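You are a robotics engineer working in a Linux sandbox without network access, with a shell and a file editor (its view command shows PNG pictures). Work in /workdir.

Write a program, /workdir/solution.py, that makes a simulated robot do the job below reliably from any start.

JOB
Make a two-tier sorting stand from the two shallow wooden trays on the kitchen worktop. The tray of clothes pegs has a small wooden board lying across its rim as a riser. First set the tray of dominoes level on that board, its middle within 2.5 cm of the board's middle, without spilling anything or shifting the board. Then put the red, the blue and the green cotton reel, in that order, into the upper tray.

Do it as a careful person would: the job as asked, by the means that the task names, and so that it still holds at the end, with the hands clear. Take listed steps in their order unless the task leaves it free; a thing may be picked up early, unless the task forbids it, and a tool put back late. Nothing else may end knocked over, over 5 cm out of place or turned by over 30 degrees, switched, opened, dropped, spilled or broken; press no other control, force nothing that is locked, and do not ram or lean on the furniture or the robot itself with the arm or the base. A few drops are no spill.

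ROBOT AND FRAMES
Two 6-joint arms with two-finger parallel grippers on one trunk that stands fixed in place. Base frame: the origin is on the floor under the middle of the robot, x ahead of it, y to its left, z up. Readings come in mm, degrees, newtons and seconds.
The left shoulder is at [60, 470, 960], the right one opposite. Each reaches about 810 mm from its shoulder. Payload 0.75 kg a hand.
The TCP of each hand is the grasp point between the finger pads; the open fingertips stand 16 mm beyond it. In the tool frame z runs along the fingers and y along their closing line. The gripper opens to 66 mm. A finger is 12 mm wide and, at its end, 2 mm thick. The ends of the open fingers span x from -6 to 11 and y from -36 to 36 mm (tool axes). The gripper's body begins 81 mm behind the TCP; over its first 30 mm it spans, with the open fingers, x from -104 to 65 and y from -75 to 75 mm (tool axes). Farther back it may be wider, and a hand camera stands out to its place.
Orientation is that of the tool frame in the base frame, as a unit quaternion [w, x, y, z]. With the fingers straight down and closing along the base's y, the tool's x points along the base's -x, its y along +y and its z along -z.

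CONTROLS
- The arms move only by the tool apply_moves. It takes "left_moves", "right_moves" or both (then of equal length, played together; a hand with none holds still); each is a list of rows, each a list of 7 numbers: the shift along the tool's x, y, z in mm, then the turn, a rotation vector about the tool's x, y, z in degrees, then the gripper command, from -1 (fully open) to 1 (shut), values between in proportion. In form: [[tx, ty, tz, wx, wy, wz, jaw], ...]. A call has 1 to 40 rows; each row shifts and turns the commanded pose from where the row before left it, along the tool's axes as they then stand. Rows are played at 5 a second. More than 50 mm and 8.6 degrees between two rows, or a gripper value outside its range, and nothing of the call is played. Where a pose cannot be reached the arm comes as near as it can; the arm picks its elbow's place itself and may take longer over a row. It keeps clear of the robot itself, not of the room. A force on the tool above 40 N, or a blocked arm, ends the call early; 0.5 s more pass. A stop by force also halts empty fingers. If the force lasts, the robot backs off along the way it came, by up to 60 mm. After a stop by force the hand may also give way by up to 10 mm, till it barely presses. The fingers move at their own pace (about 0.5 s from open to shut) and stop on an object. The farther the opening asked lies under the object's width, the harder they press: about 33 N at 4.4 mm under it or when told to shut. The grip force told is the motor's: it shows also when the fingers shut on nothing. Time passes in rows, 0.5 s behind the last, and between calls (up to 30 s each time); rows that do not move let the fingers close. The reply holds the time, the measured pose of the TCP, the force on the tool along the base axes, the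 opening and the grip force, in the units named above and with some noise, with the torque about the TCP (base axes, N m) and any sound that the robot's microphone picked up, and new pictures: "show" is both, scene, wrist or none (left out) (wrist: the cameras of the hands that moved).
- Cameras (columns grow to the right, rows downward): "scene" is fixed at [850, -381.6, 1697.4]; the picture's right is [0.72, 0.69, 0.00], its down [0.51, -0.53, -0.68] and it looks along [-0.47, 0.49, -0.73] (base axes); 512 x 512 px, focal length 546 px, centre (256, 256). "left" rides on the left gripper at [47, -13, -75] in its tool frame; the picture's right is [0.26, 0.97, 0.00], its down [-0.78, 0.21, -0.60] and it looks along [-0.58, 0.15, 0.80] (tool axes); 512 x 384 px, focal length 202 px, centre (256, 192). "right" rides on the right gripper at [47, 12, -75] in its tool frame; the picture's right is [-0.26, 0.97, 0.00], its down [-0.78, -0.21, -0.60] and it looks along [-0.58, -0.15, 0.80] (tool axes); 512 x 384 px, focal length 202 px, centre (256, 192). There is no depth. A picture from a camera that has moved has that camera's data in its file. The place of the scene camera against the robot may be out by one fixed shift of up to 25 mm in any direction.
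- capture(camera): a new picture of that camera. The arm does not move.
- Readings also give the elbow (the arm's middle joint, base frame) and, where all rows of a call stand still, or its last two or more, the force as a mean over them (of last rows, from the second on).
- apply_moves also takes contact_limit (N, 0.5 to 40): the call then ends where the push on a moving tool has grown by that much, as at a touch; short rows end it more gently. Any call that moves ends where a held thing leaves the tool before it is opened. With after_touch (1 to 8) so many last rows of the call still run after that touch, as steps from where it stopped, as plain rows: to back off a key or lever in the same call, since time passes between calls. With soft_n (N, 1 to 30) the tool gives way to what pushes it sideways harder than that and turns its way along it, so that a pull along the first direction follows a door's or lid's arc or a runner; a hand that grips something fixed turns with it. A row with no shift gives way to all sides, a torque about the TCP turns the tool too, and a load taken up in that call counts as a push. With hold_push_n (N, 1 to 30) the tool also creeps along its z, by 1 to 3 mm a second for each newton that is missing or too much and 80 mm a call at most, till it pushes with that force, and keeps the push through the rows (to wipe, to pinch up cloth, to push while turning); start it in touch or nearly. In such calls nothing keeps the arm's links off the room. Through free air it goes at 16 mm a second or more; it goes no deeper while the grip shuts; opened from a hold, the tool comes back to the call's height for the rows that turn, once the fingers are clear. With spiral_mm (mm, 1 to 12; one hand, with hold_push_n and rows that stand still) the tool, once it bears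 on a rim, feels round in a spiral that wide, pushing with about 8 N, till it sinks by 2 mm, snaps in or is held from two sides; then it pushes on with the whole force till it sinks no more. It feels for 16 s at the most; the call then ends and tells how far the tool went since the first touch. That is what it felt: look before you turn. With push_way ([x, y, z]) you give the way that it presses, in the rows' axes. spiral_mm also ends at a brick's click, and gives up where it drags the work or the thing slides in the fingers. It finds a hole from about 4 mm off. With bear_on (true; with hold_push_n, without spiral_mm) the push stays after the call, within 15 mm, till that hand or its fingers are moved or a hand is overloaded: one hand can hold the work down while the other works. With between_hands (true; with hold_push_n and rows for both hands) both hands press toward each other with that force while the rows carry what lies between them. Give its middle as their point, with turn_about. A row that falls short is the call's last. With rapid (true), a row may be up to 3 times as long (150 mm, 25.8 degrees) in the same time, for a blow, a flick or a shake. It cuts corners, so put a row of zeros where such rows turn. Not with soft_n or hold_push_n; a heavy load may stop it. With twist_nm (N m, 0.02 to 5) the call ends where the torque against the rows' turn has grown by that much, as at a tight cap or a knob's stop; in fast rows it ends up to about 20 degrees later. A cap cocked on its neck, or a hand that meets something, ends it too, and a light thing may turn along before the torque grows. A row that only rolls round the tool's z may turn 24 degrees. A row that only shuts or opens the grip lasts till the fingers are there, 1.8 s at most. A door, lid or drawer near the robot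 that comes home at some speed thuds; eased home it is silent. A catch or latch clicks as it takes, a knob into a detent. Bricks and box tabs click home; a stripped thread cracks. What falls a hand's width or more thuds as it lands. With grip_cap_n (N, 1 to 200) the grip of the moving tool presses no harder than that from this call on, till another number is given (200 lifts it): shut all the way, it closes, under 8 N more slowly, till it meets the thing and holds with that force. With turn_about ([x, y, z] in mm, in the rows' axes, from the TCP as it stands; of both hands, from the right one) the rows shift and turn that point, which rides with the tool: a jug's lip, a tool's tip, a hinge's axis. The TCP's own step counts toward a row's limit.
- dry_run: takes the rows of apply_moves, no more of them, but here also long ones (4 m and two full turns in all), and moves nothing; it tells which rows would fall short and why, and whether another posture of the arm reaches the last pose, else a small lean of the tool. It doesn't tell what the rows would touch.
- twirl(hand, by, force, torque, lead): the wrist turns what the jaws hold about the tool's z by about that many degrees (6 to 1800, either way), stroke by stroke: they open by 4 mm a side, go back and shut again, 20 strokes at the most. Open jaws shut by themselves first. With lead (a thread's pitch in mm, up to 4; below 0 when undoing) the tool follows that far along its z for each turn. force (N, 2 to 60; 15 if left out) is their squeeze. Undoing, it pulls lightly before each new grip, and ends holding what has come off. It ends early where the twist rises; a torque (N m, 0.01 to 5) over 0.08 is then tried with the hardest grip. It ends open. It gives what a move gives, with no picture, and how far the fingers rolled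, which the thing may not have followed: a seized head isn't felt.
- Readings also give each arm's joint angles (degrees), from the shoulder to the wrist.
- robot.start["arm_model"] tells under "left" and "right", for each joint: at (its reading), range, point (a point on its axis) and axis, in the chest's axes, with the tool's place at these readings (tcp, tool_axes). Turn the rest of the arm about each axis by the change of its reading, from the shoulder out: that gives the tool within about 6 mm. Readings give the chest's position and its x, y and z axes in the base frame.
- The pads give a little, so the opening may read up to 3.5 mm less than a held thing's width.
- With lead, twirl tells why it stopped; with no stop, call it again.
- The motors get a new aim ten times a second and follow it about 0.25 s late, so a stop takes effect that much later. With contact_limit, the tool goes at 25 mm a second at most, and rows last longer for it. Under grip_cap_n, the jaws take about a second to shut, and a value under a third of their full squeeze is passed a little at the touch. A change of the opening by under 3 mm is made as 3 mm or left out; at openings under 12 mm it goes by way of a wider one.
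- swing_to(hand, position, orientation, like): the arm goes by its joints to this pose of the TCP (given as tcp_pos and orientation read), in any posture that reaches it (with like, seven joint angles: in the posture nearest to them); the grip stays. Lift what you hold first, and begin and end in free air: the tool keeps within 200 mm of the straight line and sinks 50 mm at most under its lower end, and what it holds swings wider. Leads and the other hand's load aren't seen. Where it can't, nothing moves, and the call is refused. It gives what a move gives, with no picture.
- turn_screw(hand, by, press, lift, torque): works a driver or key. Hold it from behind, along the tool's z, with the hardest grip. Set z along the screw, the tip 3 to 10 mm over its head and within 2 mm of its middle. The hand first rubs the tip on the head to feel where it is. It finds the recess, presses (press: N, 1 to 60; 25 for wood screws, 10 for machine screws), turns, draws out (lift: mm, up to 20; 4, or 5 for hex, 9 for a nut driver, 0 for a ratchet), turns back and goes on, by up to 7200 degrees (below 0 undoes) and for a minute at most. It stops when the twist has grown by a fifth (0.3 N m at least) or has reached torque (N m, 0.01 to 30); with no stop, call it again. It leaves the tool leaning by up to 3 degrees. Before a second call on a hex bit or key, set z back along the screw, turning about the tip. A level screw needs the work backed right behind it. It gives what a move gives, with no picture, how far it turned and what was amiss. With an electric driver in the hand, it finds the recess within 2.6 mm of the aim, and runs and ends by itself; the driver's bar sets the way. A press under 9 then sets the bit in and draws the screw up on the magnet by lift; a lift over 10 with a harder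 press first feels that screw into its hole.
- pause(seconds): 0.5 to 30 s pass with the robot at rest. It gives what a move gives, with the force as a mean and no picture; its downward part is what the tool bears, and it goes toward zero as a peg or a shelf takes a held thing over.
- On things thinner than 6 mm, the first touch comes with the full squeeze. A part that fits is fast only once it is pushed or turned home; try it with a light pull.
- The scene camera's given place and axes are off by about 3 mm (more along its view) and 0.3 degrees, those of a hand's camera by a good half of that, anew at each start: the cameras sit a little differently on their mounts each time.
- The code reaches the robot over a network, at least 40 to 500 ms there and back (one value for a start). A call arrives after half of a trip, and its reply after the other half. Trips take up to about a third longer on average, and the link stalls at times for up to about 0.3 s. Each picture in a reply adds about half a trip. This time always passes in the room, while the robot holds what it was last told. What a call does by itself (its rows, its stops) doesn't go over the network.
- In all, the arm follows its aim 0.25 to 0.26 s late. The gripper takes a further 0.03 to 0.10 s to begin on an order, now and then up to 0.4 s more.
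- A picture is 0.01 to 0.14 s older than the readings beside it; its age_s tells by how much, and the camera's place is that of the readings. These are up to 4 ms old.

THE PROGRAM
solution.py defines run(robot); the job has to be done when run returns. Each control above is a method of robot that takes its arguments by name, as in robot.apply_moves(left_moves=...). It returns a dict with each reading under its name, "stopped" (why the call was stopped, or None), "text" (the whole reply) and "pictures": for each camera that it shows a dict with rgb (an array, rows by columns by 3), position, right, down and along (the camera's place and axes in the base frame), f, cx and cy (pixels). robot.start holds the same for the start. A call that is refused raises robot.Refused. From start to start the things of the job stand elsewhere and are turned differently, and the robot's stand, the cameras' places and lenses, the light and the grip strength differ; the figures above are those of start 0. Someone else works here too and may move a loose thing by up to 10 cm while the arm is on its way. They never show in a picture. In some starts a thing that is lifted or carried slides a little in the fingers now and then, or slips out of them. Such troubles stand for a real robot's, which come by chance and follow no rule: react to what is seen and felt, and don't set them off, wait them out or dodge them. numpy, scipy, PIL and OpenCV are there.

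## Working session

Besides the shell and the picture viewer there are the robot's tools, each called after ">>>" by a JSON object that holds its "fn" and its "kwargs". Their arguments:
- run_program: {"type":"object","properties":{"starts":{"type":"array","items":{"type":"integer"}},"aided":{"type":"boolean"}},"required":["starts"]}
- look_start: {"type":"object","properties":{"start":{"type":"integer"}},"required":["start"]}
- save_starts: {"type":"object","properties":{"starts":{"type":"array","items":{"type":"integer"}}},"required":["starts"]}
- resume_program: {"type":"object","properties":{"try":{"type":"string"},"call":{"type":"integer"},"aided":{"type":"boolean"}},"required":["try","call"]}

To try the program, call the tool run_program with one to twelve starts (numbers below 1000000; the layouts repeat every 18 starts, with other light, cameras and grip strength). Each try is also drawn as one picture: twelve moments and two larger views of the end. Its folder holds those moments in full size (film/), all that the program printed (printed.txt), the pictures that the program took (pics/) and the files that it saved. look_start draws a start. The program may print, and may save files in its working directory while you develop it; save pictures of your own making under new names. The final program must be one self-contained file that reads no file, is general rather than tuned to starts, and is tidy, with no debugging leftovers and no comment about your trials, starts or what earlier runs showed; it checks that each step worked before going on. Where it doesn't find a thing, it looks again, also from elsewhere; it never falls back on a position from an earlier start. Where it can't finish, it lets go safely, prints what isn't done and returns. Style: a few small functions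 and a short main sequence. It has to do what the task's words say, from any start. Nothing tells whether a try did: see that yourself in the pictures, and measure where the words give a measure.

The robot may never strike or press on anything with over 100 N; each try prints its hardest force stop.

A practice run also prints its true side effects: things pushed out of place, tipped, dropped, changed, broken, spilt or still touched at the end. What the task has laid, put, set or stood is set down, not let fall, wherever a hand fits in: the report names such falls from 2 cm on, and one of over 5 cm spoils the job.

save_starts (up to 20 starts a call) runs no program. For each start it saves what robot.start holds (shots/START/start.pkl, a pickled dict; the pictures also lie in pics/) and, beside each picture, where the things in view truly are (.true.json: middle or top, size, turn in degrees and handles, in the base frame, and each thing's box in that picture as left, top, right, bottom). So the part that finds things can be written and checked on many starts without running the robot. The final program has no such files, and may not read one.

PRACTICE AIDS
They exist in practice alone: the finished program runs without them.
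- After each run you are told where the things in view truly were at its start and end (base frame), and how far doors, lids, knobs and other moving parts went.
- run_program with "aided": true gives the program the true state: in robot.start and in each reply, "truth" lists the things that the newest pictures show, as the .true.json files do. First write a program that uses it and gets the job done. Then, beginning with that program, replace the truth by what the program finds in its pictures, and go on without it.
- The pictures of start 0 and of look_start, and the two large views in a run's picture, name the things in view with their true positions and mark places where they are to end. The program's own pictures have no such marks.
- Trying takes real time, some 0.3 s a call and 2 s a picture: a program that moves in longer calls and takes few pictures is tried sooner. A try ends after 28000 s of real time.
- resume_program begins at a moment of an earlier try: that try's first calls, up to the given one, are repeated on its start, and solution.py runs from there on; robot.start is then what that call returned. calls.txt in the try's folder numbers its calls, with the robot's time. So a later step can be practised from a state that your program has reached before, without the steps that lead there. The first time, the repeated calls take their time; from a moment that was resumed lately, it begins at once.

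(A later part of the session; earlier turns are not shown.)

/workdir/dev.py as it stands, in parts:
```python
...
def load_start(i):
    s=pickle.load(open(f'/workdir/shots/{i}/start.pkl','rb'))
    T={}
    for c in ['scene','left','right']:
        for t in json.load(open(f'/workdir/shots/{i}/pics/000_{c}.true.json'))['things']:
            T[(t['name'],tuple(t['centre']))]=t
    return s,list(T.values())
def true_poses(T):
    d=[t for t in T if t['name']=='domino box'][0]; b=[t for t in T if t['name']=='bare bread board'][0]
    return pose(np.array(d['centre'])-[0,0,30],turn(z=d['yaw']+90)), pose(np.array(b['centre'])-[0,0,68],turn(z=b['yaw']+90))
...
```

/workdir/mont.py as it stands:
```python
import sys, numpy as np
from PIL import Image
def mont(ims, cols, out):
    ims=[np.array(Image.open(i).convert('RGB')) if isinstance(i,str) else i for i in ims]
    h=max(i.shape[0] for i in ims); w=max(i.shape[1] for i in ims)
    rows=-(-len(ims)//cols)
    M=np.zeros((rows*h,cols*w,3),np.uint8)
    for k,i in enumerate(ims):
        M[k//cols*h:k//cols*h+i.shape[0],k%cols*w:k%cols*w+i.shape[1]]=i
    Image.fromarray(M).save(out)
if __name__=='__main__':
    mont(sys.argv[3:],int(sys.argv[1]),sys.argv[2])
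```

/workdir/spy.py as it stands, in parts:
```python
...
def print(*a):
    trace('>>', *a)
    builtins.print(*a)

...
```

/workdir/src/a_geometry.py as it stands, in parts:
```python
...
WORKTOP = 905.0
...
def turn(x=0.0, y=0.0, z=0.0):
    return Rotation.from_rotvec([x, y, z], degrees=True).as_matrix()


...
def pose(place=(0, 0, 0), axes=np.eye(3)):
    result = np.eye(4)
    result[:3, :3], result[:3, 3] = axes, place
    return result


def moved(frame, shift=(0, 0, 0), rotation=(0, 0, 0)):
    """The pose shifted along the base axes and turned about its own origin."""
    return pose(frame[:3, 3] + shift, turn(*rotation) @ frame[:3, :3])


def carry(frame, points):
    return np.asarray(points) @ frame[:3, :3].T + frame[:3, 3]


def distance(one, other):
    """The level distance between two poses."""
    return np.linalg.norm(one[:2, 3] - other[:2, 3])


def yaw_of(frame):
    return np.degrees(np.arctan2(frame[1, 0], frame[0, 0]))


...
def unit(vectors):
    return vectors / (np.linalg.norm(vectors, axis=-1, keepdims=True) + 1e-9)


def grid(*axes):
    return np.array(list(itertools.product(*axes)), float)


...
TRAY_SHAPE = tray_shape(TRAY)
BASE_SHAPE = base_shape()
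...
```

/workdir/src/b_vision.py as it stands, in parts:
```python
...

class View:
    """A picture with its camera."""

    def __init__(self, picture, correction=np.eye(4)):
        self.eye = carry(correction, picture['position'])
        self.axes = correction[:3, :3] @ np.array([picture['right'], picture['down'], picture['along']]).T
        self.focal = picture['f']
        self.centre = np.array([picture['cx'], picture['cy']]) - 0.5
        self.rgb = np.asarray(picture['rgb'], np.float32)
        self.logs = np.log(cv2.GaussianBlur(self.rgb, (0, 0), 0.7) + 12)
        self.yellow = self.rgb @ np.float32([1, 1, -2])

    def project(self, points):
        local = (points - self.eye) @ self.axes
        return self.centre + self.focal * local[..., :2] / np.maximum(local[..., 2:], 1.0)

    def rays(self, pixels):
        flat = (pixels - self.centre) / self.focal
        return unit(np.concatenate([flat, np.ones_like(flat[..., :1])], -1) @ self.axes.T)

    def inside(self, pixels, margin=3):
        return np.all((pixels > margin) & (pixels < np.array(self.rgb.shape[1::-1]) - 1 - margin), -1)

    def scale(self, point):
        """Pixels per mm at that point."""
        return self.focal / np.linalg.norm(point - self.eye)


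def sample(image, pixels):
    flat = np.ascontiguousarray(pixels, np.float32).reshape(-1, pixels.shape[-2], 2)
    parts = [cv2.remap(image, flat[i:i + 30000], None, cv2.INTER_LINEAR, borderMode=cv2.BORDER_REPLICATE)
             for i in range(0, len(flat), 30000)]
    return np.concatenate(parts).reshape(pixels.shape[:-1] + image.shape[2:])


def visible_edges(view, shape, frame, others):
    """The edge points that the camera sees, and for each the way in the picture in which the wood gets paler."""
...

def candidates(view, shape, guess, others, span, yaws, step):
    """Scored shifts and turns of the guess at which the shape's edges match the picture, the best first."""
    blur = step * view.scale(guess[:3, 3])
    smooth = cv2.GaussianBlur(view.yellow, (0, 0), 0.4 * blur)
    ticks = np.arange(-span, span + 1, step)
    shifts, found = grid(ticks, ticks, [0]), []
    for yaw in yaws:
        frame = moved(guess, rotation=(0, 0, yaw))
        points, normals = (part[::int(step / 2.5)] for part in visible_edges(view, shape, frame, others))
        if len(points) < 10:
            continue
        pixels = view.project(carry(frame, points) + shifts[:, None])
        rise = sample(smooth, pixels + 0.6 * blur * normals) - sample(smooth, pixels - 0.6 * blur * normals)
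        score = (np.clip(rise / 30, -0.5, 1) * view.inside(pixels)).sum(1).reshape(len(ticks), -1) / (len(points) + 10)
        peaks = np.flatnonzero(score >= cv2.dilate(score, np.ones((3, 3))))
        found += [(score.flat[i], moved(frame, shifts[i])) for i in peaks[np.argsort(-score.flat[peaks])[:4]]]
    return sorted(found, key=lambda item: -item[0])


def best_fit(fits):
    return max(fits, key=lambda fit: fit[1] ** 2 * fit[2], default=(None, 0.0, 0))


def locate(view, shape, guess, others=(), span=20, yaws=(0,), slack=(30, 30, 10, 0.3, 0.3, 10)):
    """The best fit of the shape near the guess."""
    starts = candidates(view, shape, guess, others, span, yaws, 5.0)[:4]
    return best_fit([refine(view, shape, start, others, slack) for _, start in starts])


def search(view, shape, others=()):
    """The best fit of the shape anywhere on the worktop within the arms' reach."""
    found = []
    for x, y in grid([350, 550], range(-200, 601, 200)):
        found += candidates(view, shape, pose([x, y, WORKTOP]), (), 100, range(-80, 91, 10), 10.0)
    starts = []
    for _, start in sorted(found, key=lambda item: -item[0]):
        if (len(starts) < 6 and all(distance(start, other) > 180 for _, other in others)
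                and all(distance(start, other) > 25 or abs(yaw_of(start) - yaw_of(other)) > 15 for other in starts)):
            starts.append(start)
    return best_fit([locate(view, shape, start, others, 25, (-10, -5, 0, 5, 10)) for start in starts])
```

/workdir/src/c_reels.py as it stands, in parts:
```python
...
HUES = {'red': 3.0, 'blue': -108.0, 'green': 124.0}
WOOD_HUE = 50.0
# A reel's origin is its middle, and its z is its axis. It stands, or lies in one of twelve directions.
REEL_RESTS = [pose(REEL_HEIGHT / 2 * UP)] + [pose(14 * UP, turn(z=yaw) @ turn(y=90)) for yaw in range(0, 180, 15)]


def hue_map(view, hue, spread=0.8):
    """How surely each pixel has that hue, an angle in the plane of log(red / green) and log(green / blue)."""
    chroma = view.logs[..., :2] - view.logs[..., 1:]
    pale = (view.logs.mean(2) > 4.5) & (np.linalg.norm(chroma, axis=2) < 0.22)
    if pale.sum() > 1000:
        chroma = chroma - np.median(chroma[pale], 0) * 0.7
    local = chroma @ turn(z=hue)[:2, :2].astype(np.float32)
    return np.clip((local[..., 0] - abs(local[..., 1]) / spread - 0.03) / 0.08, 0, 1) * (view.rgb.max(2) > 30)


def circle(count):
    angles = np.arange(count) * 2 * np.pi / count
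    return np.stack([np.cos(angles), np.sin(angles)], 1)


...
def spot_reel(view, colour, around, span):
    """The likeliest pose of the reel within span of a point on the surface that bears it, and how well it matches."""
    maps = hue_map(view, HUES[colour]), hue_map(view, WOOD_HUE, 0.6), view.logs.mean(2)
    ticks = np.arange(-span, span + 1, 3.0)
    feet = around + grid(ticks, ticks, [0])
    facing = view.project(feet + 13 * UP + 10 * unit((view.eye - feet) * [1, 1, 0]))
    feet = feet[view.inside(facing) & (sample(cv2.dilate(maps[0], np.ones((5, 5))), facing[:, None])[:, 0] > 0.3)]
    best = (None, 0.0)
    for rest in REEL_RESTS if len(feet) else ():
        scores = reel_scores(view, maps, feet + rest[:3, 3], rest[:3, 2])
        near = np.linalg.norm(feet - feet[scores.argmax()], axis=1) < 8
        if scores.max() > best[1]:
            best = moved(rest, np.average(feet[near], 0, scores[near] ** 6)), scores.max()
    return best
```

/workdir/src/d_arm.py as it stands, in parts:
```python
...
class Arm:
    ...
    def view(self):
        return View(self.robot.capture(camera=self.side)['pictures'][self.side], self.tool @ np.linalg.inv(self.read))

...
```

>>> {"fn": "save_starts", "kwargs": {"starts": [36,120,121,122,123,124,125,126,127,128,129,130,131,132,133,134,135,136,144,162]}}

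```text
shots/36: start.pkl, pics/000_scene.true.json, pics/000_right.true.json, pics/000_left.true.json
shots/120: start.pkl, pics/000_scene.true.json, pics/000_right.true.json, pics/000_left.true.json
shots/121: start.pkl, pics/000_scene.true.json, pics/000_right.true.json, pics/000_left.true.json
shots/122: start.pkl, pics/000_scene.true.json, pics/000_right.true.json, pics/000_left.true.json
shots/123: start.pkl, pics/000_scene.true.json, pics/000_right.true.json, pics/000_left.true.json
shots/124: start.pkl, pics/000_scene.true.json, pics/000_right.true.json, pics/000_left.true.json
shots/125: start.pkl, pics/000_scene.true.json, pics/000_right.true.json, pics/000_left.true.json
shots/126: start.pkl, pics/000_scene.true.json, pics/000_right.true.json, pics/000_left.true.json
shots/127: start.pkl, pics/000_scene.true.json, pics/000_right.true.json, pics/000_left.true.json
shots/128: start.pkl, pics/000_scene.true.json, pics/000_right.true.json, pics/000_left.true.json
shots/129: start.pkl, pics/000_scene.true.json, pics/000_right.true.json, pics/000_left.true.json
shots/130: start.pkl, pics/000_scene.true.json, pics/000_right.true.json, pics/000_left.true.json
shots/131: start.pkl, pics/000_scene.true.json, pics/000_right.true.json, pics/000_left.true.json
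shots/132: start.pkl, pics/000_scene.true.json, pics/000_right.true.json, pics/000_left.true.json
shots/133: start.pkl, pics/000_scene.true.json, pics/000_right.true.json, pics/000_left.true.json
shots/134: start.pkl, pics/000_scene.true.json, pics/000_right.true.json, pics/000_left.true.json
shots/135: start.pkl, pics/000_scene.true.json, pics/000_right.true.json, pics/000_left.true.json
shots/136: start.pkl, pics/000_scene.true.json, pics/000_right.true.json, pics/000_left.true.json
shots/144: start.pkl, pics/000_scene.true.json, pics/000_right.true.json, pics/000_left.true.json
shots/162: start.pkl, pics/000_scene.true.json, pics/000_right.true.json, pics/000_left.true.json
```

```bash
nproc; free -g | head -2
```

```text
2
               total        used        free      shared  buff/cache   available
Mem:               3           0           3           0           0           3
```

```bash
cd /workdir; cat > t1.py <<'EOT'
from dev import *
import os
from multiprocessing import Pool
cv2.setNumThreads(1)
def trace(*a): pass
def one(i):
    s,T=load_start(i); v=View(s['pictures']['scene']); D,B=true_poses(T)
    t0=time.time()
    b,qb,nb=search(v,BASE_SHAPE)
    d,qd,nd=search(v,TRAY_SHAPE,[(BASE_SHAPE,b)])
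    if d is None: return "\nBAD %d none\n"%i
    e=(d-D-b+B)[:3,3]
    return "%d %.2f %.2f | "%(i,qb,qd) if abs(e).max()<4 and abs(yaw_of(d))<1 and abs(b-B).max()<30 else "\nBAD %d %s %.0f b %.2f %d d %.2f %d %s\n"%(i,e,yaw_of(d),qb,nb,qd,nd,(b-B)[:3,3])
t=time.time()
with Pool(2) as p: print(''.join(p.map(one,sorted(map(int,os.listdir('shots'))))))
print(time.time()-t)
EOT
OMP_NUM_THREADS=1 python3 t1.py
```

```text
0 0.87 0.95 | 1 0.90 0.95 | 2 0.93 0.90 | 3 0.91 0.96 | 4 0.90 0.90 | 5 0.81 0.94 | 6 0.90 0.93 | 7 0.88 0.83 | 8 0.88 0.96 | 9 0.90 0.93 | 10 0.94 0.73 | 11 0.87 0.94 | 12 0.90 0.95 | 13 0.89 0.96 | 14 0.86 0.92 | 15 0.90 0.91 | 16 0.94 0.89 | 17 0.88 0.96 | 18 0.92 0.96 | 19 0.89 0.94 | 20 0.90 0.93 | 21 0.88 0.97 | 22 0.89 0.94 | 23 0.89 0.83 | 24 0.84 0.90 | 25 0.88 0.93 | 26 0.87 0.93 | 27 0.90 0.89 | 28 0.90 0.99 | 29 0.86 0.94 | 30 0.87 0.94 | 31 0.90 0.95 | 32 0.99 0.92 | 33 0.86 0.88 | 34 0.85 0.93 | 35 0.90 0.97 | 
BAD 36 [-28.6 221.4  -7.5] 90 b 0.88 331 d 0.50 172 [-7.4 15.1  7.2]
46 0.95 0.99 | 52 0.87 0.82 | 100 0.86 0.93 | 101 0.92 0.94 | 102 0.82 0.92 | 103 0.84 0.91 | 104 0.91 0.93 | 105 0.85 0.90 | 106 0.89 0.91 | 107 0.87 0.98 | 108 0.80 0.91 | 109 0.91 0.93 | 110 0.89 0.84 | 111 0.88 0.93 | 112 0.90 0.84 | 113 0.89 0.86 | 114 0.91 0.92 | 115 0.88 0.93 | 
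BAD 116 [-2.2  5.2 -1.4] 0 b 0.90 342 d 0.84 298 [  6.4 -15.4   9.5]
117 0.91 0.89 | 118 0.95 0.94 | 119 0.88 0.98 | 120 0.89 0.91 | 121 0.85 0.88 | 122 0.90 0.95 | 123 0.90 0.93 | 
BAD 124 [ -57.8 -418.8   -3. ] -0 b 0.88 333 d 0.59 117 [ 12.1 -14.8   3.3]
125 0.87 0.82 | 126 0.86 0.95 | 127 0.88 0.89 | 128 0.86 0.95 | 129 0.89 0.92 | 130 0.90 0.90 | 131 0.89 0.97 | 132 0.87 0.88 | 133 0.84 0.89 | 134 0.91 0.83 | 135 0.89 0.91 | 136 0.96 0.98 | 144 0.88 0.94 | 162 0.83 0.93 | 
111.35182166099548
```

```bash
cd /workdir; python3 mont.py 2 dbg/a.png shots/124/pics/000_scene.png shots/116/pics/000_scene.png shots/10/pics/000_scene.png shots/136/pics/000_scene.png; cat > t21.py <<'EOT'
from dev import *
import os
for i in range(18):
    s,T=load_start(i); D,B=true_poses(T)
    print(i,B[:2,3],round(yaw_of(B)),D[:2,3],round(yaw_of(D)),[np.array(t['centre'][:2]).astype(int).tolist() for t in T if t['name']=='cotton reel'])
EOT
python3 t21.py
```

```text
0 [520.  20.] 0 [542. 239.] 0 [[558, -225], [467, -213], [623, -176]]
1 [370.  20.] 0 [410. 255.] 0 [[458, -181], [359, -334], [328, -262]]
2 [370. -30.] 0 [351. 332.] 0 [[354, -253], [436, -293], [365, -175]]
3 [370. -30.] 0 [356. 290.] 0 [[421, -305], [408, -217], [340, -236]]
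4 [370. -30.] 0 [359. 340.] 0 [[501, -182], [328, -357], [336, -197]]
5 [370. -80.] 0 [336. 312.] 0 [[388, -351], [462, -220], [400, -268]]
6 [370.  20.] 0 [358. 264.] 0 [[453, -271], [491, -119], [260, -185]]
7 [370. -30.] 0 [349. 184.] 0 [[409, -175], [332, -273], [463, -193]]
8 [370.  20.] 0 [345. 393.] 0 [[444, -171], [398, -299], [499, -158]]
9 [370. -30.] 0 [399. 206.] 0 [[416, -179], [454, -273], [365, -200]]
10 [370. -30.] 0 [334. 373.] 0 [[443, -241], [400, -366], [288, -311]]
11 [420.  20.] 0 [511. 268.] 0 [[417, -125], [452, -311], [430, -249]]
12 [370. -80.] 0 [343. 163.] 0 [[481, -233], [365, -358], [388, -292]]
13 [370. -30.] 0 [345. 312.] 0 [[354, -206], [440, -342], [435, -267]]
14 [370. -30.] 0 [333. 315.] 0 [[457, -315], [353, -294], [301, -284]]
15 [420.  20.] 0 [396. 251.] 0 [[548, -130], [473, -277], [377, -290]]
16 [370. -30.] 0 [401. 185.] 0 [[416, -211], [342, -255], [374, -330]]
17 [370.  20.] 0 [510. 268.] 0 [[394, -253], [396, -308], [353, -174]]
```

View /workdir/dbg/a.png

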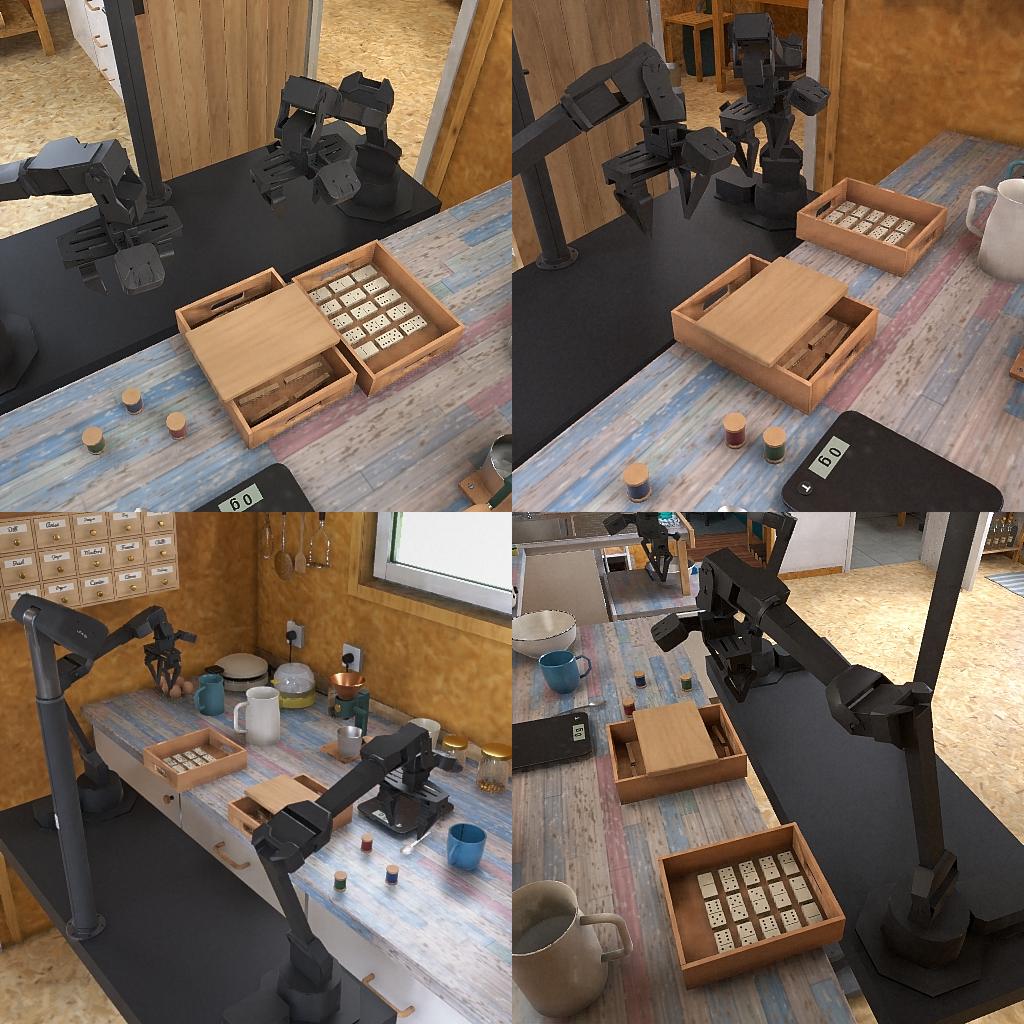

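```bash
cd /workdir; cat > t22.py <<'EOT'
from dev import *
import os
from multiprocessing import Pool
cv2.setNumThreads(1)
def cands(view, shape, guess, others, span, yaws, step, sig, off, sat, skip):
    blur = step * view.scale(guess[:3, 3])
    smooth = cv2.GaussianBlur(view.yellow, (0, 0), sig * blur)
    ticks = np.arange(-span, span + 1, step)
    shifts, found = grid(ticks, ticks, [0]), []
    for yaw in yaws:
        frame = moved(guess, rotation=(0, 0, yaw))
        points, normals = (part[::skip] for part in visible_edges(view, shape, frame, others))
        if len(points) < 10: continue
        pixels = view.project(carry(frame, points) + shifts[:, None])
        rise = sample(smooth, pixels + off * blur * normals) - sample(smooth, pixels - off * blur * normals)
        score = (np.clip(rise / sat, -0.5, 1) * view.inside(pixels)).sum(1).reshape(len(ticks), -1) / (len(points) + 10)
        peaks = np.flatnonzero(score >= cv2.dilate(score, np.ones((3, 3))))
        found += [(score.flat[i], moved(frame, shifts[i])) for i in peaks[np.argsort(-score.flat[peaks])[:4]]]
    return found
V={'A':(10.,.4,.6,30,4,10),'B':(10.,.3,.4,15,4,10),'C':(5.,.4,.6,30,4,10),'D':(5.,.4,.6,15,4,5),'E':(20/3,.3,.5,15,4,6)}
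def one(i):
    s,T=load_start(i); v=View(s['pictures']['scene']); D,B=true_poses(T)
    b,qb,nb=search(v,BASE_SHAPE); d=D+b-B; d[:3,:3]=D[:3,:3]
    d=moved(d,unit(v.eye-d[:3,3])/unit(v.eye-d[:3,3])[2]*(WORKTOP-d[2,3]))
    out=[]
    for k,(step,sig,off,sat,skip,dy) in V.items():
        found=[]
        for x, y in grid([350, 550], range(-200, 601, 200)):
            found += cands(v, TRAY_SHAPE, pose([x, y, WORKTOP]), (), 100, np.arange(-90+dy/2,90,dy), step,sig,off,sat,skip)
        ok=[s for s,f in found if distance(f,d)<20 and abs(yaw_of(f))<12]
        bad=[s for s,f in found if distance(f,d)>60 and distance(f,b)>180]
        out.append('%s %.2f/%.2f'%(k,max(ok,default=0),max(bad)))
    return '%d '%i+' '.join(out)
t=time.time()
with Pool(2) as p: print('\n'.join(p.map(one,[36,124,0,7,10,52,16,125,134,110,112,23])))
print(time.time()-t)
EOT
OMP_NUM_THREADS=1 python3 t22.py
```

```text
36 A 0.00/0.29 B 0.00/0.36 C 0.16/0.27 D 0.36/0.34 E 0.33/0.34
124 A 0.30/0.35 B 0.29/0.41 C 0.23/0.33 D 0.46/0.44 E 0.42/0.39
0 A 0.28/0.31 B 0.32/0.40 C 0.24/0.27 D 0.42/0.36 E 0.42/0.37
7 A 0.32/0.37 B 0.32/0.42 C 0.27/0.28 D 0.49/0.45 E 0.46/0.49
10 A 0.33/0.35 B 0.37/0.37 C 0.30/0.24 D 0.41/0.38 E 0.40/0.40
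52 A 0.41/0.37 B 0.43/0.39 C 0.31/0.27 D 0.38/0.38 E 0.37/0.37
16 A 0.40/0.41 B 0.42/0.40 C 0.32/0.34 D 0.47/0.44 E 0.47/0.44
125 A 0.40/0.29 B 0.41/0.36 C 0.27/0.23 D 0.50/0.38 E 0.48/0.43
134 A 0.41/0.34 B 0.43/0.37 C 0.33/0.29 D 0.53/0.37 E 0.52/0.34
110 A 0.30/0.34 B 0.36/0.40 C 0.29/0.34 D 0.49/0.40 E 0.48/0.46
112 A 0.32/0.38 B 0.36/0.42 C 0.27/0.30 D 0.48/0.46 E 0.42/0.40
23 A 0.48/0.41 B 0.51/0.47 C 0.40/0.31 D 0.44/0.42 E 0.40/0.41
92.78767395019531
```

```bash
cd /workdir; python3 - <<'EOT'
s=open('t22.py').read()
s=s.replace("step, sig, off, sat, skip):","step, sig, off, sat, skip, mode):")
s=s.replace("        score = (np.clip(rise / sat, -0.5, 1) * view.inside(pixels))","""        ev = np.clip(rise / sat, -0.5, 1)
        if mode: ev = ev * sample(wood, pixels + off * blur * normals)
        if mode == 2: ev = ev + 0.5 * sample(wood, pixels + off * blur * normals) - 0.5
        score = (ev * view.inside(pixels))""")
s=s.replace("    ticks = np","    wood = cv2.GaussianBlur(hue_map(view, WOOD_HUE, 0.6).astype(np.float32), (0, 0), sig * blur)\n    ticks = np")
s=s.replace("V={'A':(10.,.4,.6,30,4,10),'B':(10.,.3,.4,15,4,10),'C':(5.,.4,.6,30,4,10),'D':(5.,.4,.6,15,4,5),'E':(20/3,.3,.5,15,4,6)}","V={'B1':(10.,.3,.4,15,4,10,1),'B2':(10.,.3,.4,15,4,10,2),'E1':(20/3,.3,.5,15,4,6,1),'E2':(20/3,.3,.5,15,4,6,2)}")
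s=s.replace("skip,dy)","skip,dy,mode)").replace("sat,skip)\n","sat,skip,mode)\n").replace("np.arange(-90+dy/2,90,dy)","np.arange(-90+dy/4,90,dy)")
open('t22.py','w').write(s)
EOT
OMP_NUM_THREADS=1 python3 t22.py
```

```text
36 B1 0.27/0.37 B2 0.27/0.27 E1 0.34/0.31 E2 0.34/0.22
124 B1 0.29/0.33 B2 0.28/0.23 E1 0.46/0.36 E2 0.45/0.22
0 B1 0.33/0.28 B2 0.33/0.23 E1 0.42/0.31 E2 0.42/0.30
7 B1 0.25/0.30 B2 0.19/0.24 E1 0.36/0.29 E2 0.30/0.15
10 B1 0.35/0.37 B2 0.29/0.28 E1 0.37/0.34 E2 0.32/0.29
52 B1 0.27/0.32 B2 0.27/0.15 E1 0.35/0.33 E2 0.35/0.21
16 B1 0.44/0.28 B2 0.42/0.22 E1 0.50/0.29 E2 0.49/0.22
125 B1 0.37/0.30 B2 0.33/0.23 E1 0.47/0.44 E2 0.45/0.42
134 B1 0.52/0.31 B2 0.51/0.26 E1 0.39/0.31 E2 0.37/0.26
110 B1 0.35/0.32 B2 0.31/0.15 E1 0.47/0.33 E2 0.45/0.20
112 B1 0.32/0.42 B2 0.27/0.33 E1 0.42/0.42 E2 0.39/0.35
23 B1 0.39/0.37 B2 0.36/0.22 E1 0.47/0.37 E2 0.44/0.25
64.32941126823425
```

```bash
cd /workdir; cp -r src src_old2; python3 - <<'EOT'
s=open('src/b_vision.py').read()
a=s.index("def candidates("); b=s.index("def best_fit")
s=s[:a]+'''def candidates(view, shape, guess, others, span, yaws):
    """Scored shifts and turns of the guess at which the shape's edges are edges of wood in the picture, best first."""
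    blur = 2 * view.scale(guess[:3, 3])
    yellow, wood = (cv2.GaussianBlur(image, (0, 0), blur) for image in (view.yellow, view.wood))
    ticks = np.arange(-(span // 6), span // 6 + 1) * 6.0
    shifts, found = grid(ticks, ticks, [0]), []
    for yaw in yaws:
        frame = moved(guess, rotation=(0, 0, yaw))
        points, normals = (part[::3] for part in visible_edges(view, shape, frame, others))
        if len(points) < 10:
            continue
        pixels = view.project(carry(frame, points) + shifts[:, None])
        inner, outer = pixels + 1.6 * blur * normals, pixels - 1.6 * blur * normals
        rise = np.clip((sample(yellow, inner) - sample(yellow, outer)) / 15, -0.5, 1)
        evidence = ((rise + 0.5) * sample(wood, inner) - 0.5) * view.inside(pixels)
        score = evidence.sum(1).reshape(len(ticks), -1) / (len(points) + 10)
        peaks = np.flatnonzero(score >= cv2.dilate(score, np.ones((3, 3))))
        found += [(score.flat[i], moved(frame, shifts[i])) for i in peaks[np.argsort(-score.flat[peaks])[:4]]]
    return sorted(found, key=lambda item: -item[0])


'''+s[b:]
s=s.replace("span, yaws, 5.0)[:4]","span, yaws)[:4]").replace("(), 100, range(-80, 91, 10), 10.0)","(), 102, range(-84, 91, 6))")
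s=s.replace("""        self.yellow = self.rgb @ np.float32([1, 1, -2])
""","""        self.yellow = self.rgb @ np.float32([1, 1, -2])
        self.wood = self.hue_map(WOOD_HUE, 0.6)

    def hue_map(self, hue, spread):
        \"\"\"How surely each pixel has that hue, an angle in the plane of log(red / green) and log(green / blue).\"\"\"
        chroma = self.logs[..., :2] - self.logs[..., 1:]
        pale = (self.logs.mean(2) > 4.5) & (np.linalg.norm(chroma, axis=2) < 0.22)
        if pale.sum() > 1000:
            chroma = chroma - np.median(chroma[pale], 0) * 0.7
        local = chroma @ turn(z=hue)[:2, :2].astype(np.float32)
        return np.clip((local[..., 0] - abs(local[..., 1]) / spread - 0.03) / 0.08, 0, 1) * (self.rgb.max(2) > 30)
""")
s=s.replace("class View:","WOOD_HUE = 50.0\n\n\nclass View:")
s=s.replace("others, 25, (-10, -5, 0, 5, 10))","others, 24, (-6, -3, 0, 3, 6))").replace("len(starts) < 6","len(starts) < 8")
open('src/b_vision.py','w').write(s)
s=open('src/c_reels.py').read()
a=s.index("def hue_map"); b=s.index("def circle")
s=s[:a]+s[b:]
s=s.replace("WOOD_HUE = 50.0\n","").replace("hue_map(view, HUES[colour]), hue_map(view, WOOD_HUE, 0.6),","view.hue_map(HUES[colour], 0.8), view.wood,")
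open('src/c_reels.py','w').write(s)
EOT
OMP_NUM_THREADS=1 python3 t1.py
```

```text
0 0.87 0.95 | 1 0.90 0.95 | 2 0.93 0.91 | 3 0.91 0.96 | 4 0.90 0.90 | 5 0.81 0.94 | 6 0.90 0.94 | 7 0.89 0.83 | 8 0.88 0.96 | 9 0.90 0.93 | 10 0.94 0.73 | 11 0.86 0.94 | 12 0.90 0.95 | 13 0.89 0.96 | 14 0.86 0.92 | 15 0.90 0.91 | 16 0.94 0.89 | 17 0.88 0.96 | 18 0.93 0.96 | 19 0.89 0.94 | 20 0.90 0.93 | 21 0.88 0.97 | 22 0.89 0.94 | 23 0.89 0.83 | 24 0.84 0.90 | 25 0.88 0.93 | 26 0.87 0.93 | 27 0.90 0.89 | 28 0.90 0.99 | 29 0.86 0.94 | 30 0.87 0.94 | 31 0.90 0.95 | 32 0.99 0.92 | 33 0.86 0.88 | 34 0.85 0.93 | 35 0.90 0.97 | 36 0.88 0.87 | 46 0.95 0.99 | 52 0.87 0.82 | 100 0.85 0.93 | 101 0.92 0.94 | 102 0.83 0.92 | 103 0.83 0.90 | 104 0.91 0.93 | 105 0.85 0.90 | 106 0.89 0.92 | 107 0.87 0.98 | 108 0.79 0.90 | 109 0.91 0.93 | 110 0.89 0.84 | 111 0.88 0.94 | 112 0.90 0.85 | 113 0.89 0.86 | 114 0.91 0.92 | 115 0.88 0.94 | 
BAD 116 [-2.6  6.3 -2.2] 0 b 0.90 342 d 0.85 300 [  6.4 -15.4   9.5]
117 0.91 0.89 | 118 0.95 0.94 | 119 0.88 0.98 | 120 0.89 0.91 | 121 0.85 0.88 | 122 0.90 0.95 | 123 0.90 0.93 | 124 0.88 0.94 | 
BAD 125 [ 0.1  4.  -1.9] 0 b 0.87 328 d 0.83 276 [-15.2  11.2   6.6]
126 0.86 0.95 | 127 0.88 0.90 | 128 0.86 0.95 | 129 0.89 0.92 | 130 0.90 0.90 | 131 0.89 0.97 | 132 0.87 0.88 | 133 0.84 0.89 | 134 0.91 0.83 | 135 0.89 0.91 | 136 0.96 0.98 | 144 0.88 0.94 | 162 0.83 0.93 | 
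458.2663335800171
```

```bash
cd /workdir; ls runs/00[2-7]*/pics | grep left | grep png | tr '\n' ' '; ls runs; ls runs/010_start40/pics | grep left.png | tr '\n' ' '; sed -n 60,110p runs/010_start40/trace.txt | grep -v fit | cut -c1-170; grep -n " r \[" runs/010_start37/trace.txt | sed -n 1,16p | cut -c1-200
```

```text
000_left.png 004_left.png 005_left.png 006_left.png 007_left.png 008_left.png 009_left.png 010_left.png 011_left.png 014_left.png 000_left.png 022_left.png 033_left.png 064_left.png 075_left.png 000_left.png 023_left.png 034_left.png 058_left.png 071_left.png 000_left.png 018_left.png 044_left.png 073_left.png 103_left.png 125_left.png 000_left.png 007_left.png 000_left.png 007_left.png 000_left.png 006_left.png 000_left.png 007_left.png 027_left.png 000_left.png 006_left.png 002_start3
003_start3
003_start8
004_start8
006_start0
006_start11
006_start3
007_start11
007_start3
008_start0
008_start10
008_start7
008_start9
009_start1
009_start16
009_start32
009_start5
010_start36
010_start37
010_start38
010_start39
010_start40
010_start41
000_left.png 007_left.png 011_left.png 028_left.png 032_left.png align left 0.94 251 1 offset [-22.7  -8.8   4.1] skew [-0.2  0.2  1.1]
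 #28 41s l [ 312  468 1116] z [ 25   2 -52] F [ 7 -3  8] op 47.8 0  TRAY [357 378 935] yaw 6 tilt 0
 #29 42s l [ 313  470 1009] z [ 25   2 -51] F [ 2 -1  6] op 47.8 0  TRAY [357 378 935] yaw 6 tilt 0
 #30 capture scene 
follow base [351.1 -41.5 910. ] tray [337.8 368.  908. ] [0.  0.1 5.6]
 #31 capture left 
 #32 47s l [342 472 942] z [ 25   2 -52] F [-1  1  8] op 47.8 0  TRAY [357 378 935] yaw 6 tilt 0
 #33 capture scene 
follow base [351.2 -41.5 910.1] tray [337.8 368.  908. ] [0.  0.1 5.6]
 #34 49s l [342 473 942] z [ 25   2 -52] F [-4 -1  5] op 6.7 32  TRAY [357 377 935] yaw 6 tilt 0
 #35 capture scene 
follow base [351.1 -41.6 910.1] tray [337.8 367.6 908.1] [0.  0.1 5.6]
 #36 51s l [338 474 945] z [ 23  -4 -52] F [  5  -2 -17] op 7.7 31  TRAY [355 378 937] yaw 7 tilt 0
 #37 53s l [343 473 961] z [ 25  -4 -51] F [  6  -2 -16] op 7.7 32  TRAY [362 377 956] yaw 8 tilt 3
 #38 capture scene 
follow base [351.1 -41.6 910.1] tray [342.2 368.1 927.9] [-1. -2.  8.]
 #39 55s l [ 349  473 1052] z [ 24  -5 -52] F [  4   1 -15] op 7.7 32  TRAY [ 364  377 1045] yaw 6 tilt 1
 #40 capture scene 
follow base [351.1 -41.6 910.1] tray [ 344.8  367.5 1018.6] [-0.4 -0.8  6. ]
 #41 63s l [ 366   67 1052] z [ 24  -5 -52] F [-10  19 -14] op 7.7 32  TRAY [ 370  -32 1041] yaw 0 tilt 3
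 #42 capture scene 
follow base [350.9 -41.7 910.1] tray [ 352.3  -42.6 1017.1] [ 1.6 -1.7 -0. ]
 #43 65s l [ 365   66 1032] z [ 23  -7 -52] F [ 2 -5  0] op 7.7 32  TRAY [ 370  -33 1023] yaw 0 tilt 1
 #44 66s l [ 365   68 1026] z [ 22  -6 -52] F [  6 -12   0] op 7.7 32  TRAY [ 370  -31 1017] yaw 0 tilt 1
 #45 67s l [ 366   68 1025] z [ 22  -6 -52] F [ 4 -7 -7] op 7.7 32  TRAY [ 371  -31 1016] yaw 0 tilt 0
 #46 capture scene 
follow base [350.6 -41.5 910.1] tray [352.2 -41.9 992.6] [0.3 0.5 0.2]
 #47 70s l [ 365   72 1034] z [ 23  -3 -52] F [-10  18 -11] op 7.7 32  TRAY [ 370  -26 1019] yaw 0 tilt 4
 #48 72s l [ 367   69 1020] z [ 23  -1 -52] F [-8 19 -8] op 6.7 32  TRAY [ 370  -29 1011] yaw -1 tilt 0
 #49 72s l [ 367   69 1020] z [ 23  -1 -52] F [-6 14 -4] op 6.7 32  TRAY [ 370  -29 1011] yaw -1 tilt 0
 #50 75s l [ 367   70 1020] z [ 23  -1 -52] F [-6  9 -5] op 29.8 0  TRAY [ 370  -29 1011] yaw -1 tilt 0
 #51 76s l [ 338   63 1068] z [ 22   1 -53] F [ 2 -2 -7] op 29.8 0  TRAY [ 370  -29 1011] yaw -1 tilt 0
 #52 78s l [ 336   68 1090] z [ 23  -1 -52] F [  5 -10  -2] op 29.8 0  TRAY [ 370  -29 1011] yaw -1 tilt 0
 #53 79s l [ 335   72 1126] z [ 24  -2 -52] F [ -4  11 -11] op 29.8 0  TRAY [ 370  -29 1011] yaw -1 tilt 0
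 #54 81s l [ 265  568 1165] z [ -1   0 -57] F [11  3  8] op 29.8 0  TRAY [ 370  -29 1011] yaw -1 tilt 0
 #55 capture scene 
2: #2 5s r [ 264 -566 1166] z [ -1   0 -57] F [12 -3 12] op 66.0 0  [ 458 -181  924] [ 359 -334  924] [ 328 -262  924]
70: #35 60s r [ 316 -140 1184] z [ 11  16 -54] F [-10 -14 -16] op 66.0 0  [ 458 -181  924] [ 359 -334  924] [ 328 -262  924]
74: #37 63s r [ 424 -192 1109] z [ 18  18 -51] F [12  9  9] op 48.0 0  [ 458 -181  924] [ 359 -334  924] [ 328 -262  924]
75: #38 65s r [ 420 -197 1010] z [ 19  19 -51] F [7 6 5] op 48.0 0  [ 458 -181  924] [ 359 -334  924] [ 328 -262  924]
81: #40 67s r [ 439 -192  974] z [ 19  19 -50] F [-6 -4  2] op 48.0 0  [ 458 -181  924] [ 359 -334  924] [ 328 -262  924]
82: #41 68s r [ 442 -192  967] z [ 19  19 -51] F [-14  -9  -4] op 48.0 0  [ 458 -181  924] [ 359 -334  924] [ 328 -262  924]
83: #42 69s r [ 444 -193  969] z [ 19  18 -51] F [-12 -10  -4] op 48.0 0  [ 458 -181  924] [ 359 -334  924] [ 328 -262  924]
89: #44 72s r [ 457 -182  937] z [ 19  19 -51] F [-12  -8   1] op 48.0 0  [ 458 -181  924] [ 359 -334  924] [ 328 -262  924]
90: #45 73s r [ 458 -181  937] z [ 19  19 -51] F [-11  -7   0] op 27.6 22  [ 458 -179  924] [ 359 -334  924] [ 328 -262  924]
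92: #46 75s r [ 463 -178 1103] z [ 18  18 -51] F [ -5  -4 -10] op 27.2 22  [ 466 -179 1087]t1 [ 359 -334  924] [ 328 -262  924]
93: #47 78s r [ 353   16 1128] z [ 12  25 -50] F [-14 -24 -16] op 27.2 22  [ 358   15 1110]t2 [ 359 -334  924] [ 328 -262  924]
94: #48 79s r [ 375   53 1092] z [ 11  25 -51] F [-14 -24 -13] op 27.2 22  [ 377   49 1058]t2 [ 359 -334  924] [ 328 -262  924]
97: #50 81s r [ 393   54 1032] z [ 10  23 -51] F [-15 -24 -12] op 27.2 22 stopped in row 6 (right hand): the force on the tool passed its limit at 40 N (the readings are from after the stop); the comm
100: #51 82s r [ 393   54 1036] z [ 10  24 -51] F [-19 -26 -12] op 48.0 0  [ 398   54 1013] [ 359 -334  924] [ 328 -262  924]
102: #52 84s r [ 372   23 1084] z [  9  22 -52] F [12 19  6] op 48.0 0  [ 398   54 1013] [ 359 -334  924] [ 328 -262  924]
104: #53 86s r [ 370   17 1108] z [ 10  24 -51] F [15 24 10] op 48.0 0  [ 398   54 1013] [ 359 -334  924] [ 328 -262  924]
```

```bash
cd /workdir; ls runs/003_start3/pics runs/004_start8/pics | grep left.png | tr '\n' ' '; ls runs/010_start37/pics | grep right.png | tr '\n' ' '; python3 mont.py 2 dbg/a.png runs/003_start3/pics/022_left.png runs/003_start3/pics/033_left.png runs/010_start37/pics/050_right.png runs/010_start38/pics/0$(ls runs/010_start38/pics | grep right.png | sed -n 5p | cut -c2-)
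```

```text
000_left.png 022_left.png 033_left.png 064_left.png 075_left.png 000_left.png 018_left.png 044_left.png 073_left.png 103_left.png 125_left.png 000_right.png 044_right.png 048_right.png 053_right.png 060_right.png 066_right.png 071_right.png 073_right.png 081_right.png 093_right.png 098_right.png 100_right.png 107_right.png 116_right.png Traceback (most recent call last):
  File "/workdir/mont.py", line 12, in <module>
    mont(sys.argv[3:],int(sys.argv[1]),sys.argv[2])
    ~~~~^^^^^^^^^^^^^^^^^^^^^^^^^^^^^^^^^^^^^^^^^^^
  File "/workdir/mont.py", line 4, in mont
    ims=[np.array(Image.open(i).convert('RGB')) if isinstance(i,str) else i for i in ims]
                  ~~~~~~~~~~^^^
    fp = builtins.open(filename, "rb")
FileNotFoundError: [Errno 2] No such file or directory: 'runs/010_start37/pics/050_right.png'
```

View /workdir/dbg/a.png

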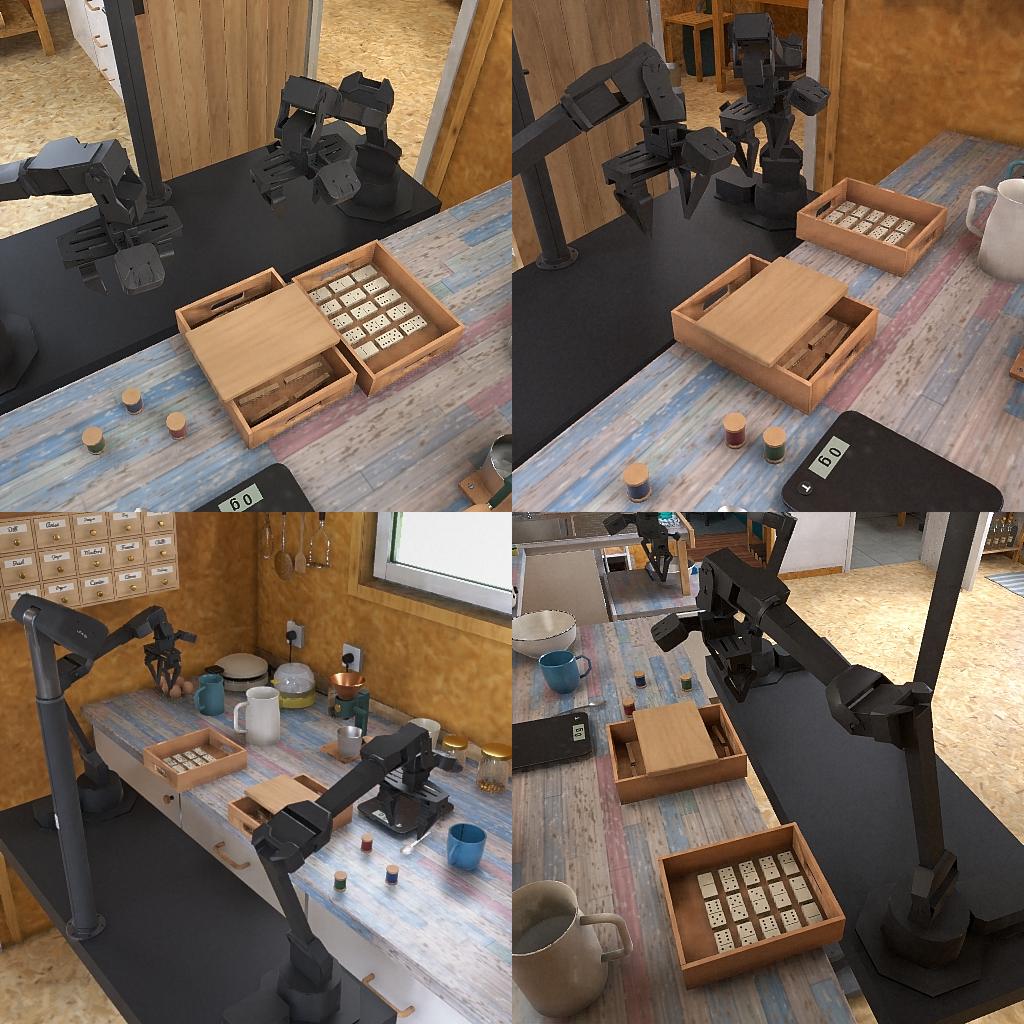

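```bash
cd /workdir; python3 mont.py 2 dbg/b.png runs/003_start3/pics/022_left.png runs/003_start3/pics/033_left.png runs/010_start37/pics/053_right.png runs/010_start37/pics/071_right.png
```

```text
(no output)
```

View /workdir/dbg/b.png

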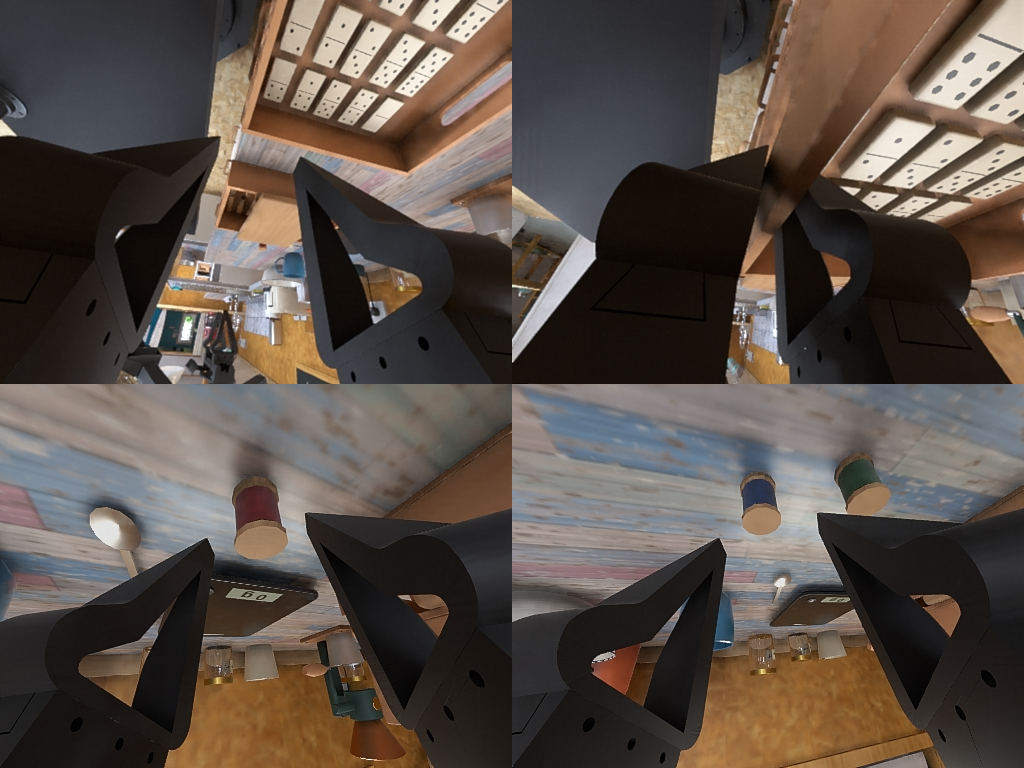

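```bash
cd /workdir; python3 mont.py 2 dbg/b.png runs/010_start37/pics/060_right.png runs/010_start37/pics/081_right.png runs/010_start37/pics/107_right.png runs/010_start37/pics/066_right.png; grep -v "fit" runs/010_start38/trace.txt | grep -A14 "^put" | cut -c1-170 | head -50
```

```text
put [37.5 53.  42. ]
 #52 90s r [ 361 -246 1100] z [ 16  14 -53] F [ 0 -1 -9] op 25.6 33  [ 356 -255 1093]t1 [ 436 -293  924] [ 365 -175  924]
 #53 93s r [ 390   -5 1124] z [ 12  21 -52] F [-16 -23 -16] op 25.6 33  [ 387  -15 1118]t2 [ 436 -293  924] [ 365 -175  924]
 #54 94s r [ 407   22 1082] z [ 12  21 -52] F [-15 -22 -12] op 25.6 33  [ 404   12 1075]t1 [ 436 -293  924] [ 365 -175  924]
 #55 capture right 
domino [14. -6.  0.] 0.89 103.0 255.0
 #56 96s r [ 426   24 1020] z [ 10  19 -53] F [21 29 10] op 25.6 32  [ 422   14 1014]t1 [ 436 -293  924] [ 365 -175  924]
 #57 98s r [ 425   21 1035] z [ 11  20 -53] F [ 6 10 -3] op 25.6 32  [ 422   11 1029] [ 436 -293  924] [ 365 -175  924]
 #58 99s r [ 425   21 1043] z [ 12  21 -52] F [11 14  3] op 25.6 32  [ 422   11 1037]t1 [ 436 -293  924] [ 365 -175  924]
 #59 101s r [ 425   21 1019] z [ 12  20 -52] F [20 28  8] op 25.6 33  [ 422   11 1013]t1 [ 436 -293  924] [ 365 -175  924]
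 #60 102s r [ 425   21 1019] z [ 12  21 -52] F [20 26  9] op 25.6 33  [ 422   11 1013]t1 [ 436 -293  924] [ 365 -175  924]
 #61 103s r [ 424   20 1019] z [ 12  21 -52] F [ 2  3 -2] op 25.6 32  [ 421   10 1013]t1 [ 436 -293  924] [ 365 -175  924]
 #62 105s r [ 423   19 1024] z [ 12  21 -52] F [-10 -12  -9] op 47.4 0  [ 421   10 1013] [ 436 -293  924] [ 365 -175  924]
 #63 107s r [ 406   -3 1077] z [ 11  20 -53] F [  0   0 -10] op 47.4 0  [ 421   10 1013] [ 436 -293  924] [ 365 -175  924]
 #64 capture right 
--
put [-16.5  54.5  42. ]
 #77 129s r [ 445 -290 1100] z [ 18  11 -53] F [-5 -1 -9] op 26.9 33  [ 421   10 1013] [ 440 -295 1094]t2 [ 365 -175  924]
 #78 132s r [ 354   23 1125] z [ 11  22 -52] F [-14 -25 -16] op 26.9 33  [ 421   10 1013] [ 354   15 1119]t2 [ 365 -175  924]
 #79 133s r [ 354   27 1065] z [  9  20 -53] F [16 28 10] op 26.9 33  [ 421   10 1013] [ 354   19 1059]t1 [ 365 -175  924]
 #80 134s r [ 354   24 1082] z [ 10  21 -52] F [ 8 11  1] op 26.9 33  [ 421   10 1013] [ 353   15 1076] [ 365 -175  924]
 #81 capture right 
domino [-2.  2.  0.] 0.98 103.3701171875 255.0
 #82 137s r [ 355   28 1041] z [ 10  21 -52] F [15 24  8] op 26.9 33  [ 421   10 1013] [ 354   20 1035]t1 [ 365 -175  924]
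 #83 138s r [ 354   29 1019] z [ 10  21 -52] F [16 24  7] op 26.9 33  [ 421   10 1013] [ 352   21 1013]t1 [ 365 -175  924]
 #84 139s r [ 354   29 1019] z [ 11  21 -52] F [ 0 -1 -5] op 26.9 34  [ 421   10 1013] [ 352   21 1013]t1 [ 365 -175  924]
 #85 141s r [ 354   29 1019] z [ 11  21 -52] F [ 0  0 -2] op 26.9 33  [ 421   10 1013] [ 353   21 1014]t1 [ 365 -175  924]
 #86 142s r [ 353   30 1020] z [ 10  22 -52] F [-4 -5 -5] op 48.0 0  [ 421   10 1013] [ 353   22 1013] [ 365 -175  924]
 #87 144s r [ 340    5 1077] z [ 10  21 -53] F [  0  -1 -10] op 48.0 0  [ 421   10 1013] [ 353   22 1013] [ 365 -175  924]
 #88 capture right 
in tray? blue [-19.4  54.4  32. ] 0.80
--
put [18.  -0.5 42. ]
 #100 163s r [ 372 -165 1100] z [  7  21 -53] F [-2 -1 -9] op 26.2 33  [ 421   10 1013] [ 353   22 1013] [ 370 -175 1093]t2
 #101 164s r [ 387  -33 1125] z [ 14  20 -52] F [-14 -20 -14] op 26.2 33  [ 421   10 1013] [ 353   22 1013] [ 384  -42 1118]t2
 #102 166s r [ 389  -27 1070] z [ 12  19 -53] F [14 20  8] op 26.2 34  [ 421   10 1013] [ 353   22 1013] [ 386  -36 1064]t1
 #103 167s r [ 390  -30 1079] z [ 12  20 -52] F [10 14  1] op 26.2 33  [ 421   10 1013] [ 353   22 1013] [ 387  -39 1072]t1
 #104 capture right 
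domino [0. 0. 0.] 0.96 102.0 255.0
 #105 169s r [ 390  -29 1044] z [ 13  20 -52] F [16 20  8] op 26.2 34  [ 421   10 1013] [ 353   22 1013] [ 387  -38 1037]t1
 #106 170s r [ 391  -28 1043] z [ 13  20 -52] F [ 9 10  3] op 26.2 33  [ 421   10 1013] [ 353   22 1013] [ 387  -37 1037]t1
 #107 172s r [ 390  -27 1022] z [ 13  21 -52] F [6 8 3] op 26.2 33  [ 421   10 1013] [ 353   22 1013] [ 387  -36 1016]t1
 #108 174s r [ 390  -28 1022] z [ 13  21 -52] F [ -9 -11  -6] op 26.2 33  [ 421   10 1013] [ 353   22 1013] [ 386  -36 1015]t1
 #109 175s r [ 391  -27 1022] z [ 13  21 -52] F [ 0 -1  5] op 26.2 33  [ 421   10 1013] [ 353   22 1013] [ 388  -36 1016]t2
 #110 177s r [ 391  -27 1022] z [ 13  21 -52] F [4 5 4] op 48.3 0  [ 421   10 1013] [ 353   22 1013] [ 389  -35 1013]
 #111 179s r [ 375  -49 1067] z [ 11  18 -53] F [  0  -2 -10] op 48.3 0  [ 421   10 1013] [ 353   22 1013] [ 389  -35 1013]
 #112 180s r [ 372  -53 1094] z [ 13  21 -52] F [10 12  4] op 48.3 0  [ 421   10 1013] [ 353   22 1013] [ 389  -35 1013]
```

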